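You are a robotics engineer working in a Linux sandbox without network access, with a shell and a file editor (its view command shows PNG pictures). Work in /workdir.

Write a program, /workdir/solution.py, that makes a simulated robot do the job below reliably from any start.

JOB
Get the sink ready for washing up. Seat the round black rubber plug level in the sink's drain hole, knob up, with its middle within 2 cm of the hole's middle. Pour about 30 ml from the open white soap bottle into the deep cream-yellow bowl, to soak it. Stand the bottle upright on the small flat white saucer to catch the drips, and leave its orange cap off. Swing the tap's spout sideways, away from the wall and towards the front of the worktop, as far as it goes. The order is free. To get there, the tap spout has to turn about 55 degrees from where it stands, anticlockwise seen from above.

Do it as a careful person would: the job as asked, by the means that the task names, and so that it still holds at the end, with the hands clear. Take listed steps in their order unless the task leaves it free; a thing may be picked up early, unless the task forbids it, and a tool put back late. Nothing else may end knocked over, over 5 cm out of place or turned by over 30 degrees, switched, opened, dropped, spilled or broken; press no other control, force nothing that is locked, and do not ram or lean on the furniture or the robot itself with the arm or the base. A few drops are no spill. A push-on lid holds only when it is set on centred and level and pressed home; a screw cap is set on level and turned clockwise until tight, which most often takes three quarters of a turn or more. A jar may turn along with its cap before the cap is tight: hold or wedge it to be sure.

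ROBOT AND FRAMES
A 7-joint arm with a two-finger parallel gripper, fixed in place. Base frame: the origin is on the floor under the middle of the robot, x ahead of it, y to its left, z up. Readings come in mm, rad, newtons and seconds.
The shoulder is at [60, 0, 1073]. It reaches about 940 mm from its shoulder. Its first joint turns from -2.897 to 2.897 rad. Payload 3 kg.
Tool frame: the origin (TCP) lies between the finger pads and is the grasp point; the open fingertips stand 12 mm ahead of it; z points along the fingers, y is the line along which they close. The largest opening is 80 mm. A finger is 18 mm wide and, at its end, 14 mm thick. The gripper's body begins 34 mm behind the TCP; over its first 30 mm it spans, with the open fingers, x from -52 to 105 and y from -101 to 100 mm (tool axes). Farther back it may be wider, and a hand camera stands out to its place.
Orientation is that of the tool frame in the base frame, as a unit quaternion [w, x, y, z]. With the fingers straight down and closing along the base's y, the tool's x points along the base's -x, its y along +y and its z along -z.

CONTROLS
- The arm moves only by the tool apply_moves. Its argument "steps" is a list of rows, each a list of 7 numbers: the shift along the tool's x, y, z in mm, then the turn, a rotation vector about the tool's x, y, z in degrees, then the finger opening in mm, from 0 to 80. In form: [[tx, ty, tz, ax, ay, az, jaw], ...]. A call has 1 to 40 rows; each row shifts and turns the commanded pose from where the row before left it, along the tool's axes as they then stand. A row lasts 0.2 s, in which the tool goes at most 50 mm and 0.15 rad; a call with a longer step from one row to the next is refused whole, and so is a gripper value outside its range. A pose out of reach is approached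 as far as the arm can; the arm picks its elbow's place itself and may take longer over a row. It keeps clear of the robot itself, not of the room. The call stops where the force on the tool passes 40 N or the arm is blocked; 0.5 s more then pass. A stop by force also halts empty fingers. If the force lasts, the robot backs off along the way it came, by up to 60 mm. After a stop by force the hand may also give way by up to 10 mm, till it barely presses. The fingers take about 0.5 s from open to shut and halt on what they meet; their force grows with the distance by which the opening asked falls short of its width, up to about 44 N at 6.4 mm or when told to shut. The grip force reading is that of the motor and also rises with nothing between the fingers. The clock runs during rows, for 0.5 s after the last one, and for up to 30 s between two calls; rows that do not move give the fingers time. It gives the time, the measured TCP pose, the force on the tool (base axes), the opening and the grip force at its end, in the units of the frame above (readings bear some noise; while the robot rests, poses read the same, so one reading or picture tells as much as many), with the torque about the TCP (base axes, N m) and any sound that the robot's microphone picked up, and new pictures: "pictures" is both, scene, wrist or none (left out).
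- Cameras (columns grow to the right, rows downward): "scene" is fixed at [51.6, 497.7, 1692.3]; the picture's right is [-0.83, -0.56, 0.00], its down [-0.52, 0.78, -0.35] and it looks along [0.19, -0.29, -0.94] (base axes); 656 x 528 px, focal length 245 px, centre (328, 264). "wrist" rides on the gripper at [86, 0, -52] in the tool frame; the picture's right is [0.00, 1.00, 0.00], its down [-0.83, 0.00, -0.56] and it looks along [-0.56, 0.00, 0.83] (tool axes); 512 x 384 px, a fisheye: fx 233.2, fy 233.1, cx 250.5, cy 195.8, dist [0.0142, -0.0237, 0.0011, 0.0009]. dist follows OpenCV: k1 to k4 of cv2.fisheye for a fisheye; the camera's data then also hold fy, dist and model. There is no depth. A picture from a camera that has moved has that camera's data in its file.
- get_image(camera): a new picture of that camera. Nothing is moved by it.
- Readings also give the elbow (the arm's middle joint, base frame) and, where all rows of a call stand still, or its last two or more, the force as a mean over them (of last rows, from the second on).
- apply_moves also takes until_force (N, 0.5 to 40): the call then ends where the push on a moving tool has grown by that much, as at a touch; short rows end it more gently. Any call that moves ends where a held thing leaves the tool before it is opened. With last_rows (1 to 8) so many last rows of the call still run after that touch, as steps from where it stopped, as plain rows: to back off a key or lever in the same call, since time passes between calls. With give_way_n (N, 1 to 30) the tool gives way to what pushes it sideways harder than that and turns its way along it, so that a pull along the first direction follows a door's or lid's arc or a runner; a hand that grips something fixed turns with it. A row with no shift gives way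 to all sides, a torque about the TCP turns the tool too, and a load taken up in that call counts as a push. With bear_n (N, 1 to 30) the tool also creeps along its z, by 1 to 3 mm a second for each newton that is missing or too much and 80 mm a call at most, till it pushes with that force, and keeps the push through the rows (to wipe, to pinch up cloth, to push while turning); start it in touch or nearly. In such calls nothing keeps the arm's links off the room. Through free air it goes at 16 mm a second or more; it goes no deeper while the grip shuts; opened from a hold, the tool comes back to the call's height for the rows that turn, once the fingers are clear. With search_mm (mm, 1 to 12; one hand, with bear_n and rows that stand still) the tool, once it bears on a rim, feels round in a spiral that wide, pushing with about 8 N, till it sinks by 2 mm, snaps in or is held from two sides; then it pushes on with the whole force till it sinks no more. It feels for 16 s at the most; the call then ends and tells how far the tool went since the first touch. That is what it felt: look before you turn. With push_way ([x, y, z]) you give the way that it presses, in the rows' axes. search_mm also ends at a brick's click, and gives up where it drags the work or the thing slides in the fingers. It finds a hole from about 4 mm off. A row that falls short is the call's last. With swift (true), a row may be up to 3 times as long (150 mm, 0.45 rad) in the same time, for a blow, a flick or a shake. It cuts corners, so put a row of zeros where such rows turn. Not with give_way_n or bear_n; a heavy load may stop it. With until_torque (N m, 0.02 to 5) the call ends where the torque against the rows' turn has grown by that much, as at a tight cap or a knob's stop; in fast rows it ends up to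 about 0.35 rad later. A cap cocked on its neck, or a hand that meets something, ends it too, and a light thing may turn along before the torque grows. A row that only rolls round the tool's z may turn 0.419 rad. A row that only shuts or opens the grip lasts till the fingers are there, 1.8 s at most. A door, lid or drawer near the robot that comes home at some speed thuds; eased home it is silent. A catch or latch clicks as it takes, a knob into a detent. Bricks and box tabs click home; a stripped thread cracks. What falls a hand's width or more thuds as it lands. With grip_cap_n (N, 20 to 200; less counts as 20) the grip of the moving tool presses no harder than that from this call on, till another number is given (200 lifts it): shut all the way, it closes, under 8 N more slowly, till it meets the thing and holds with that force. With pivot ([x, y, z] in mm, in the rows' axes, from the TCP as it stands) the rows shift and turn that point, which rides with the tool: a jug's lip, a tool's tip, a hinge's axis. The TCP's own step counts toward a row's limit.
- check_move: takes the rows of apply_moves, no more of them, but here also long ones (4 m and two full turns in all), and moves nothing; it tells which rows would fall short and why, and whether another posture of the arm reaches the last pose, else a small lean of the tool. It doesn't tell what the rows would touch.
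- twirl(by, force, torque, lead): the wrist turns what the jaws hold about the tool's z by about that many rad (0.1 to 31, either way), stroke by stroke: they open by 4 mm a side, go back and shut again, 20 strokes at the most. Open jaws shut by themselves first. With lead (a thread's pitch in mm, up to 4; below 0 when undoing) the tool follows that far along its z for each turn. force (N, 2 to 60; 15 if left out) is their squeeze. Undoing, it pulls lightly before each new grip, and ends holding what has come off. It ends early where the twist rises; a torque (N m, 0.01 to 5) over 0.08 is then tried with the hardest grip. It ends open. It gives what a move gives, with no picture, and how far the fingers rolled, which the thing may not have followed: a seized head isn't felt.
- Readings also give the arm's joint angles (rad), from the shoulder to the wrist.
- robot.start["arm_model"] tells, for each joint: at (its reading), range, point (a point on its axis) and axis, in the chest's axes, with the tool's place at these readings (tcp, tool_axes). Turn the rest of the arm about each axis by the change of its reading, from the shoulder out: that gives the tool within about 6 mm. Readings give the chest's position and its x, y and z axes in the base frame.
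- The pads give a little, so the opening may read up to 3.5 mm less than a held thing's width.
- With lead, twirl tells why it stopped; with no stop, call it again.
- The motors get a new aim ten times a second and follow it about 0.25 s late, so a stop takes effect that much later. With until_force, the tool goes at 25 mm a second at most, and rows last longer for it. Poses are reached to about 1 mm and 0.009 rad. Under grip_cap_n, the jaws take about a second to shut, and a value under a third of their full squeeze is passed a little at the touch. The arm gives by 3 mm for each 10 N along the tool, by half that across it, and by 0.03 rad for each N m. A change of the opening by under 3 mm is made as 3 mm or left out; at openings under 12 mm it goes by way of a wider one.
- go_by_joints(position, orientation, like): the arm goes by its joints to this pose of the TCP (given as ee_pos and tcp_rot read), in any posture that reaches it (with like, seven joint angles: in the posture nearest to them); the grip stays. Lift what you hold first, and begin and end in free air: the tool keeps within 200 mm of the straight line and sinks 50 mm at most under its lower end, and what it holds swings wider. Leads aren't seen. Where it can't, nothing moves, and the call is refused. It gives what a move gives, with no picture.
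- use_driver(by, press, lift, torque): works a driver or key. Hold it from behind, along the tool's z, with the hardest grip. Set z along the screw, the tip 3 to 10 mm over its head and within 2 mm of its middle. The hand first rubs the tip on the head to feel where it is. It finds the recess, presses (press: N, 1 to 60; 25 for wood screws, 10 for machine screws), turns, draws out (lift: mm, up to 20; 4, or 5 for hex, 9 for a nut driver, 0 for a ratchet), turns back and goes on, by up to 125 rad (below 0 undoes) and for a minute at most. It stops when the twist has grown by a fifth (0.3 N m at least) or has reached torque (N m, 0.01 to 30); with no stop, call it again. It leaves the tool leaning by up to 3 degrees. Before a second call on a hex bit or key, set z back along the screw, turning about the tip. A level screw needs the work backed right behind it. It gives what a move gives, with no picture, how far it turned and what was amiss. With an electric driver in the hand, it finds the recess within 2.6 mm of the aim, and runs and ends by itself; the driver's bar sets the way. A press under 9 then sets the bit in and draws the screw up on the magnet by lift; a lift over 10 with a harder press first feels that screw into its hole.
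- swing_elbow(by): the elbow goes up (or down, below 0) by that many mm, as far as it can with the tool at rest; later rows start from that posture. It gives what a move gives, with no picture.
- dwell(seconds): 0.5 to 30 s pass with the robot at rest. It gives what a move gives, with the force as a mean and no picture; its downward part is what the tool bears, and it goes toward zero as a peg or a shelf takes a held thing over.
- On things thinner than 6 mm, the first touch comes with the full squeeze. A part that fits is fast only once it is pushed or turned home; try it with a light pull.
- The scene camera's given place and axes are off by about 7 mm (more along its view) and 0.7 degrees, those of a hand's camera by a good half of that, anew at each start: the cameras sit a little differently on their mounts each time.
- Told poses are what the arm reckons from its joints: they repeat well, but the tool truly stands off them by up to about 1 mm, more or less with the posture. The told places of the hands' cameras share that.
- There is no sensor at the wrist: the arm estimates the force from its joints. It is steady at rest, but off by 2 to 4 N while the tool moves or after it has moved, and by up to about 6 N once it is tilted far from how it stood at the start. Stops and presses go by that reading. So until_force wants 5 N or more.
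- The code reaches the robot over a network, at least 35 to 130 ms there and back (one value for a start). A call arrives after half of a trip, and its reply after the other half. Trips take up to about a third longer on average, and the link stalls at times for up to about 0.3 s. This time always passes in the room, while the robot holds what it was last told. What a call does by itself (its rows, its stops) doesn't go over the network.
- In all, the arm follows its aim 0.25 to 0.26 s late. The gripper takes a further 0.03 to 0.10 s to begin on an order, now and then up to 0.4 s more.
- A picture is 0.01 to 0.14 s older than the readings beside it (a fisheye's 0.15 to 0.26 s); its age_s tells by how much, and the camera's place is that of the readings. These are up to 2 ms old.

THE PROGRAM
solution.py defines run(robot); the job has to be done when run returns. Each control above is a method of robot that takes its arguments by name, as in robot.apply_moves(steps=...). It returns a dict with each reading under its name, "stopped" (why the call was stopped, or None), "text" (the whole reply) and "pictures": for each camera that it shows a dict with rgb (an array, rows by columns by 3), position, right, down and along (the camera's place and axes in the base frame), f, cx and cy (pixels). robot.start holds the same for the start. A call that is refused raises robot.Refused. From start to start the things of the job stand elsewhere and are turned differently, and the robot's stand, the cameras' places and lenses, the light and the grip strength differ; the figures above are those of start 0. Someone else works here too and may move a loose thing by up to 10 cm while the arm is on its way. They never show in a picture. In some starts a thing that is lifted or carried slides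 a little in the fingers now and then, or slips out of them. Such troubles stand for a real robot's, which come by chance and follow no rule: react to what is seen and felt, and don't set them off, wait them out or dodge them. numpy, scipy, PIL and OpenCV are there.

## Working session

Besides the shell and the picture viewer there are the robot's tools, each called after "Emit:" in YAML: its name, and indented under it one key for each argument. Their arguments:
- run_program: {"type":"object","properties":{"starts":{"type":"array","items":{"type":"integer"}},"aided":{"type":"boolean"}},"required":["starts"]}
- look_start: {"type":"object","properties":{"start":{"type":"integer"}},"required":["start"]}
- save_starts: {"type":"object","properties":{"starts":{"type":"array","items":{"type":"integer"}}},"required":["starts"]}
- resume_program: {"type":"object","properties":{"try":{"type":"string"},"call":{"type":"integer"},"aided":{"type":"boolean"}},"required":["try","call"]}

Start 0 reads:
time: 0.0
ee_pos: [45.9, 451.8, 1352.4]
tcp_rot: [0.0, 0.0, 1.0, 0.0]
force: [0.0, 0.0, 0.0]
wrist_torque: [0.0, 0.0, 0.0]
grip_width: 79.9
gripper_force: 0.0
joint angles: [1.082, -0.267, 0.414, 1.602, 0.108, 1.784, 1.506]
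elbow: [26.3, 6.0, 1398.1]
chest position: [0.1, -0.0, 1073.0]
chest axes: [[1.0, 0.0002, 0.0], [-0.0002, 1.0, 0.0], [0.0, 0.0, 1.0]]
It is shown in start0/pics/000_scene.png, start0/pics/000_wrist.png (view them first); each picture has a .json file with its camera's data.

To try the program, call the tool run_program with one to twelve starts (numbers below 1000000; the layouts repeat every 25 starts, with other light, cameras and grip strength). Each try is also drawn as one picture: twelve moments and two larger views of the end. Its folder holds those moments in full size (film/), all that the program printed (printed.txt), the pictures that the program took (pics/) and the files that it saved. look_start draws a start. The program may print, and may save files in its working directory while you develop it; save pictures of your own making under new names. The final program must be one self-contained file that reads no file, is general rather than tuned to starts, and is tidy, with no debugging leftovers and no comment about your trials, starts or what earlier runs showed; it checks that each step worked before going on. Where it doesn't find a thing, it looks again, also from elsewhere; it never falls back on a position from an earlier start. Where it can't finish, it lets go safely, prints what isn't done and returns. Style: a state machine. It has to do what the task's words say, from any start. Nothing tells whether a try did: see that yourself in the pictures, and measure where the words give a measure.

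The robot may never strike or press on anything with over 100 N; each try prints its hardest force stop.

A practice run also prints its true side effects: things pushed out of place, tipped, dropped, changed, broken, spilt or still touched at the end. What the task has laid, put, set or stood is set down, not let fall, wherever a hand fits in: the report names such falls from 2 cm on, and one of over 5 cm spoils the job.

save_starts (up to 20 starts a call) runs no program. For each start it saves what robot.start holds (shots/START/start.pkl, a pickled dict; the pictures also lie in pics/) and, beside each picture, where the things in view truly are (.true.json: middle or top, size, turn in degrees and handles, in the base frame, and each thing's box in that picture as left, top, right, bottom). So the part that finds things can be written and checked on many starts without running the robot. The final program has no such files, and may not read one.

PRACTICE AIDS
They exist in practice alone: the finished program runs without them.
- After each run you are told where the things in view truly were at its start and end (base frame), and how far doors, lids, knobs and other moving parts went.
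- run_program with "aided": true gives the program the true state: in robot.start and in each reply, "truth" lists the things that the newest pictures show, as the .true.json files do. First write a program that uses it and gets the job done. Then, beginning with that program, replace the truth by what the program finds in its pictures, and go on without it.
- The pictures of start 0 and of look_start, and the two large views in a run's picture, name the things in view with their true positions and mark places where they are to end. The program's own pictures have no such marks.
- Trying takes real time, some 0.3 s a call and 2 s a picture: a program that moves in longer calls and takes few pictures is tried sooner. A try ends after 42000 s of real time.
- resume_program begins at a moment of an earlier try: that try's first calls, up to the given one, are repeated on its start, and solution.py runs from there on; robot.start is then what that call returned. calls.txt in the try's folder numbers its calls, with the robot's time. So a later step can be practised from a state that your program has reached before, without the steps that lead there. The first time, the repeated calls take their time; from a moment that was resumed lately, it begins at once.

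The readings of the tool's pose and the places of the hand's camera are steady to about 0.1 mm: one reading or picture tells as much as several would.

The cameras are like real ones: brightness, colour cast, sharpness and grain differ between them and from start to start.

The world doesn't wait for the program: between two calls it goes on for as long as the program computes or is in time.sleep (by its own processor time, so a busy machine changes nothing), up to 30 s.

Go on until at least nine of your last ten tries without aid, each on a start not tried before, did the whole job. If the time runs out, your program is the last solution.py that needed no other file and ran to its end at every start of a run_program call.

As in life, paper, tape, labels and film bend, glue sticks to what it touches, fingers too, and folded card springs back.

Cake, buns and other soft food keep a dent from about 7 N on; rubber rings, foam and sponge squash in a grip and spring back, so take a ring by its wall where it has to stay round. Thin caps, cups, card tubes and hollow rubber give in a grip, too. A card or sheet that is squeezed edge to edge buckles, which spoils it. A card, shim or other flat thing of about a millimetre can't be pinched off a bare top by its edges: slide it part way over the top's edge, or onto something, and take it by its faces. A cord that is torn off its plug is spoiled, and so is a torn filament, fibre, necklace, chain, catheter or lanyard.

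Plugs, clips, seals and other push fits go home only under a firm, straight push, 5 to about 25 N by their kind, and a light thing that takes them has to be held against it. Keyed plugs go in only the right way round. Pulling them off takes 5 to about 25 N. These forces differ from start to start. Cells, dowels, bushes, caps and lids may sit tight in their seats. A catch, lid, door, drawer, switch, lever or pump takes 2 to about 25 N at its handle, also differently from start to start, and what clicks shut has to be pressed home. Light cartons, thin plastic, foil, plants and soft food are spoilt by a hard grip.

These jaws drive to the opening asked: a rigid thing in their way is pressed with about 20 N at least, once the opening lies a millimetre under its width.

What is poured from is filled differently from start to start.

```bash
cd /workdir; ls -laR . | head -50; cat start0/pics/*.json; nproc; free -g; python3 -c "import sys; print(sys.version)"; pip list 2>/dev/null
```

```text
.:
total 16
drwxr-xr-x  4 agent agent 4096 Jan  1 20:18 .
drwxr-xr-x 22 root  root  4096 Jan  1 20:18 ..
drwxr-xr-x  2 agent agent 4096 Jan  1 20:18 pics
drwxr-xr-x  3 agent agent 4096 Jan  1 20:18 start0

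./pics:
total 8
drwxr-xr-x 2 agent agent 4096 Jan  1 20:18 .
drwxr-xr-x 4 agent agent 4096 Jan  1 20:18 ..

./start0:
total 12
drwxr-xr-x 3 agent agent 4096 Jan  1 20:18 .
drwxr-xr-x 4 agent agent 4096 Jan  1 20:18 ..
drwxr-xr-x 2 agent agent 4096 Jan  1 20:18 pics

./start0/pics:
total 856
drwxr-xr-x 2 agent agent   4096 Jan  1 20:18 .
drwxr-xr-x 3 agent agent   4096 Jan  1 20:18 ..
-rw-r--r-- 1 agent agent    196 Jan  1  1970 000_scene.json
-rw-r--r-- 1 agent agent 565354 Jan  1  1970 000_scene.png
-rw-r--r-- 1 agent agent    268 Jan  1  1970 000_wrist.json
-rw-r--r-- 1 agent agent 289542 Jan  1  1970 000_wrist.png
{"position": [51.6, 497.7, 1692.3], "right": [-0.8299, -0.5579, 0.0], "down": [-0.5232, 0.7783, -0.3471], "along": [0.1936, -0.2881, -0.9378], "f": 245.3, "cx": 328.0, "cy": 264.0, "age_s": 0.121}{"position": [-41.2, 452.6, 1404.8], "right": [-0.0017, 1.0, 0.0001], "down": [0.8281, 0.0014, 0.5606], "along": [0.5606, 0.001, -0.8281], "f": 233.2, "cx": 250.5, "cy": 195.8, "fy": 233.1, "dist": [0.0142, -0.0237, 0.0011, 0.0009], "model": "fisheye", "age_s": 0.184}2
               total        used        free      shared  buff/cache   available
Mem:               3           0           3           0           0           3
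Swap:              0           0           0
3.13.15 (main, Aug  5 2026, 12:25:43) [GCC 15.3.0]
```

View /workdir/start0/pics/000_scene.png

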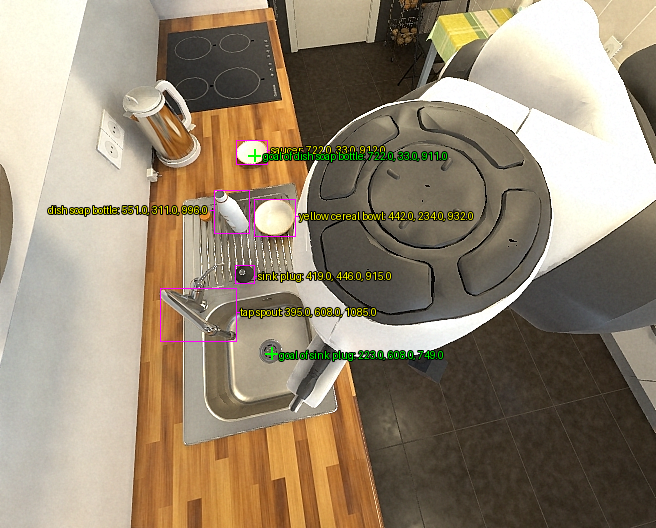

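View /workdir/start0/pics/000_wrist.png

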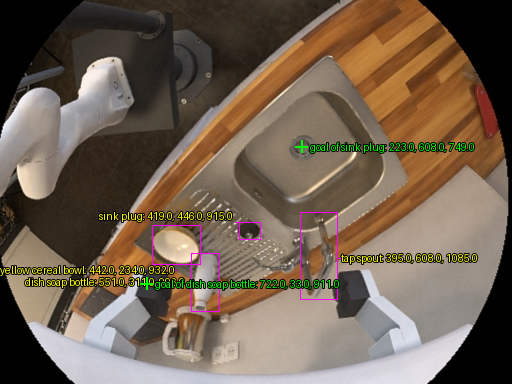

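Emit:
save_starts:
  starts: [0,1,2,3,4,5,6,7,8,9,10,11,12,13,14,15,16,17,18,19]

```text
shots/0: start.pkl, pics/000_scene.true.json, pics/000_wrist.true.json
shots/1: start.pkl, pics/000_scene.true.json, pics/000_wrist.true.json
shots/2: start.pkl, pics/000_scene.true.json, pics/000_wrist.true.json
shots/3: start.pkl, pics/000_scene.true.json, pics/000_wrist.true.json
shots/4: start.pkl, pics/000_scene.true.json, pics/000_wrist.true.json
shots/5: start.pkl, pics/000_scene.true.json, pics/000_wrist.true.json
shots/6: start.pkl, pics/000_scene.true.json, pics/000_wrist.true.json
shots/7: start.pkl, pics/000_scene.true.json, pics/000_wrist.true.json
shots/8: start.pkl, pics/000_scene.true.json, pics/000_wrist.true.json
shots/9: start.pkl, pics/000_scene.true.json, pics/000_wrist.true.json
shots/10: start.pkl, pics/000_scene.true.json, pics/000_wrist.true.json
shots/11: start.pkl, pics/000_scene.true.json, pics/000_wrist.true.json
shots/12: start.pkl, pics/000_scene.true.json, pics/000_wrist.true.json
shots/13: start.pkl, pics/000_scene.true.json, pics/000_wrist.true.json
shots/14: start.pkl, pics/000_scene.true.json, pics/000_wrist.true.json
shots/15: start.pkl, pics/000_scene.true.json, pics/000_wrist.true.json
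shots/16: start.pkl, pics/000_scene.true.json, pics/000_wrist.true.json
shots/17: start.pkl, pics/000_scene.true.json, pics/000_wrist.true.json
shots/18: start.pkl, pics/000_scene.true.json, pics/000_wrist.true.json
shots/19: start.pkl, pics/000_scene.true.json, pics/000_wrist.true.json
```

Emit:
save_starts:
  starts: [20,21,22,23,24,25,26,27,28,29,30,31,32,33,34,35,36,37,38,39]

```text
shots/20: start.pkl, pics/000_scene.true.json, pics/000_wrist.true.json
shots/21: start.pkl, pics/000_scene.true.json, pics/000_wrist.true.json
shots/22: start.pkl, pics/000_scene.true.json, pics/000_wrist.true.json
shots/23: start.pkl, pics/000_scene.true.json, pics/000_wrist.true.json
shots/24: start.pkl, pics/000_scene.true.json, pics/000_wrist.true.json
shots/25: start.pkl, pics/000_scene.true.json, pics/000_wrist.true.json
shots/26: start.pkl, pics/000_scene.true.json, pics/000_wrist.true.json
shots/27: start.pkl, pics/000_scene.true.json, pics/000_wrist.true.json
shots/28: start.pkl, pics/000_scene.true.json, pics/000_wrist.true.json
shots/29: start.pkl, pics/000_scene.true.json, pics/000_wrist.true.json
shots/30: start.pkl, pics/000_scene.true.json, pics/000_wrist.true.json
shots/31: start.pkl, pics/000_scene.true.json, pics/000_wrist.true.json
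shots/32: start.pkl, pics/000_scene.true.json, pics/000_wrist.true.json
shots/33: start.pkl, pics/000_scene.true.json, pics/000_wrist.true.json
shots/34: start.pkl, pics/000_scene.true.json, pics/000_wrist.true.json
shots/35: start.pkl, pics/000_scene.true.json, pics/000_wrist.true.json
shots/36: start.pkl, pics/000_scene.true.json, pics/000_wrist.true.json
shots/37: start.pkl, pics/000_scene.true.json, pics/000_wrist.true.json
shots/38: start.pkl, pics/000_scene.true.json, pics/000_wrist.true.json
shots/39: start.pkl, pics/000_scene.true.json, pics/000_wrist.true.json
```

```bash
cd /workdir; ls shots/0 shots/0/pics; cat shots/0/pics/*.true.json; python3 -c "
import pickle
d=pickle.load(open('shots/0/start.pkl','rb'))
for k,v in d.items():
    if k=='pictures':
        for c,p in v.items():
            print(c,{kk:(vv if kk!='rgb' else vv.shape) for kk,vv in p.items()})
    else: print(k,repr(v))
"; python3 -c "
import numpy, scipy, cv2, PIL
print(numpy.__version__, scipy.__version__, cv2.__version__, PIL.__version__)
import importlib
for m in ['matplotlib','sklearn','torch','skimage','numba']:
    try:
        importlib.import_module(m); print(m,'ok')
    except Exception as e: print(m,'no')
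"; which gcc g++ cc
```

```text
shots/0:
pics
start.pkl

shots/0/pics:
000_scene.json
000_scene.png
000_scene.true.json
000_wrist.json
000_wrist.png
000_wrist.true.json
{"time_s": 0.0, "things": [{"name": "sink plug", "centre": [419.0, 446.0, 915.0], "size": [64.0, 64.0, 27.0], "yaw": -13.0, "tilt": 0, "foot_top_z": [902.0, 929.0], "handles": [[419.0, 446.0, 924.0]], "box": [235, 265, 254, 283]}, {"name": "kitchen sink bowl", "top": [223.0, 608.0, 749.0], "size": [260.0, 270.0], "yaw": -135.0}, {"name": "dish soap bottle", "centre": [551.0, 311.0, 996.0], "size": [60.0, 60.0, 188.0], "yaw": 132.0, "tilt": 0, "foot_top_z": [902.0, 1090.0], "box": [214, 190, 249, 233]}, {"name": "yellow cereal bowl", "centre": [442.0, 234.0, 932.0], "size": [140.0, 140.0, 59.0], "yaw": -136.0, "tilt": 0, "foot_top_z": [902.0, 961.0], "box": [254, 199, 295, 236]}, {"name": "saucer", "centre": [722.0, 33.0, 912.0], "size": [124.0, 124.0, 24.0], "yaw": -152.0, "tilt": 0, "foot_top_z": [900.0, 924.0], "box": [236, 140, 267, 164]}, {"name": "tap spout", "centre": [395.0, 608.0, 1085.0], "handles": [[382.0, 608.0, 1113.0]], "moves": "turns", "axis": [0.0, 0.0, 1.0], "pivot": [472.0, 607.0, 1002.0], "now": 20.0, "shut_open": [-10.0, 75.0], "box": [160, 288, 236, 341]}]}{"time_s": 0.0, "things": [{"name": "sink plug", "centre": [419.0, 446.0, 915.0], "size": [64.0, 64.0, 27.0], "yaw": -13.0, "tilt": 0, "foot_top_z": [902.0, 929.0], "handles": [[419.0, 446.0, 924.0]], "box": [239, 222, 260, 239]}, {"name": "kitchen sink bowl", "top": [223.0, 608.0, 749.0], "size": [260.0, 270.0], "yaw": -135.0}, {"name": "dish soap bottle", "centre": [551.0, 311.0, 996.0], "size": [60.0, 60.0, 188.0], "yaw": 132.0, "tilt": 0, "foot_top_z": [902.0, 1090.0], "box": [191, 253, 219, 311]}, {"name": "yellow cereal bowl",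 "centre": [442.0, 234.0, 932.0], "size": [140.0, 140.0, 59.0], "yaw": -136.0, "tilt": 0, "foot_top_z": [902.0, 961.0], "box": [152, 225, 200, 264]}, {"name": "saucer", "centre": [722.0, 33.0, 912.0], "size": [124.0, 124.0, 24.0], "yaw": -152.0, "tilt": 0, "foot_top_z": [900.0, 924.0]}, {"name": "tap spout", "centre": [395.0, 608.0, 1085.0], "handles": [[382.0, 608.0, 1113.0]], "moves": "turns", "axis": [0.0, 0.0, 1.0], "pivot": [472.0, 607.0, 1002.0], "now": 20.0, "shut_open": [-10.0, 75.0], "box": [300, 212, 337, 299]}]}stopped None
text 'time: 0.0\nee_pos: [45.9, 451.8, 1352.4]\ntcp_rot: [0.0, 0.0, 1.0, 0.0]\nforce: [0.0, 0.0, 0.0]\nwrist_torque: [0.0, 0.0, 0.0]\ngrip_width: 79.9\ngripper_force: 0.0\njoint angles: [1.082, -0.267, 0.414, 1.602, 0.108, 1.784, 1.506]\nelbow: [26.3, 6.0, 1398.1]\nchest position: [0.1, -0.0, 1073.0]\nchest axes: [[1.0, 0.0002, 0.0], [-0.0002, 1.0, 0.0], [0.0, 0.0, 1.0]]'
time 0.0
ee_pos [45.9, 451.8, 1352.4]
tcp_rot [0.0, 0.0, 1.0, 0.0]
force [0.0, 0.0, 0.0]
wrist_torque [0.0, 0.0, 0.0]
grip_width 79.9
gripper_force 0.0
joint angles [1.082, -0.267, 0.414, 1.602, 0.108, 1.784, 1.506]
elbow [26.3, 6.0, 1398.1]
chest position [0.1, -0.0, 1073.0]
chest axes [[1.0, 0.0002, 0.0], [-0.0002, 1.0, 0.0], [0.0, 0.0, 1.0]]
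scene {'position': array([  51.6,  497.7, 1692.3]), 'right': array([-0.8299, -0.5579,  0.    ]), 'down': array([-0.5232,  0.7783, -0.3471]), 'along': array([ 0.1936, -0.2881, -0.9378]), 'f': 245.3, 'cx': 328.0, 'cy': 264.0, 'age_s': 0.121, 'rgb': (528, 656, 3)}
wrist {'position': array([ -41.2,  452.6, 1404.8]), 'right': array([-1.7e-03,  1.0e+00,  1.0e-04]), 'down': array([0.8281, 0.0014, 0.5606]), 'along': array([ 0.5606,  0.001 , -0.8281]), 'f': 233.2, 'cx': 250.5, 'cy': 195.8, 'fy': 233.1, 'dist': array([ 0.0142, -0.0237,  0.0011,  0.0009]), 'model': 'fisheye', 'age_s': 0.184, 'rgb': (384, 512, 3)}
arm_model {'at': [1.08263, -0.26686, 0.41312, 1.60134, 0.10838, 1.78408, 1.50587], 'range': [[-2.86234, 2.86234], [-1.72788, 1.72788], [-2.86234, 2.86234], [0.10472, 3.03687], [-2.86234, 2.86234], [-0.57596, 3.12414], [-3.64774, 2.07694]], 'point': [[60.0, 0.0, 0.0], [60.0, 0.0, 0.0], [20.9, -73.6, 304.8], [25.9, 6.3, 324.7], [40.2, 364.0, 486.3], [40.2, 364.0, 486.3], [46.0, 451.9, 379.3]], 'axis': [[0.0, 0.0, 1.0], [-0.8832, 0.469, 0.0], [-0.1237, -0.2329, 0.9646], [-0.9905, 0.0876, -0.1058], [0.0636, 0.9752, 0.2119], [-0.9979, 0.0651, -0.0001], [0.0001, 0.0002, -1.0]], 'slides': [False, False, False, False, False, False, False], 'tcp': [46.0, 451.9, 279.3], 'tool_axes': [[-1.0, 0.0002, -0.0001], [0.0002, 1.0, 0.0002], [0.0001, 0.0002, -1.0]]}
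2.3.5 1.16.1 4.12.0 12.3.0
matplotlib no
sklearn no
torch no
skimage no
numba nowhich: no gcc in (/usr/local/sbin:/usr/local/bin:/usr/sbin:/usr/bin:/sbin:/bin)
which: no g++ in (/usr/local/sbin:/usr/local/bin:/usr/sbin:/usr/bin:/sbin:/bin)
which: no cc in (/usr/local/sbin:/usr/local/bin:/usr/sbin:/usr/bin:/sbin:/bin)
```

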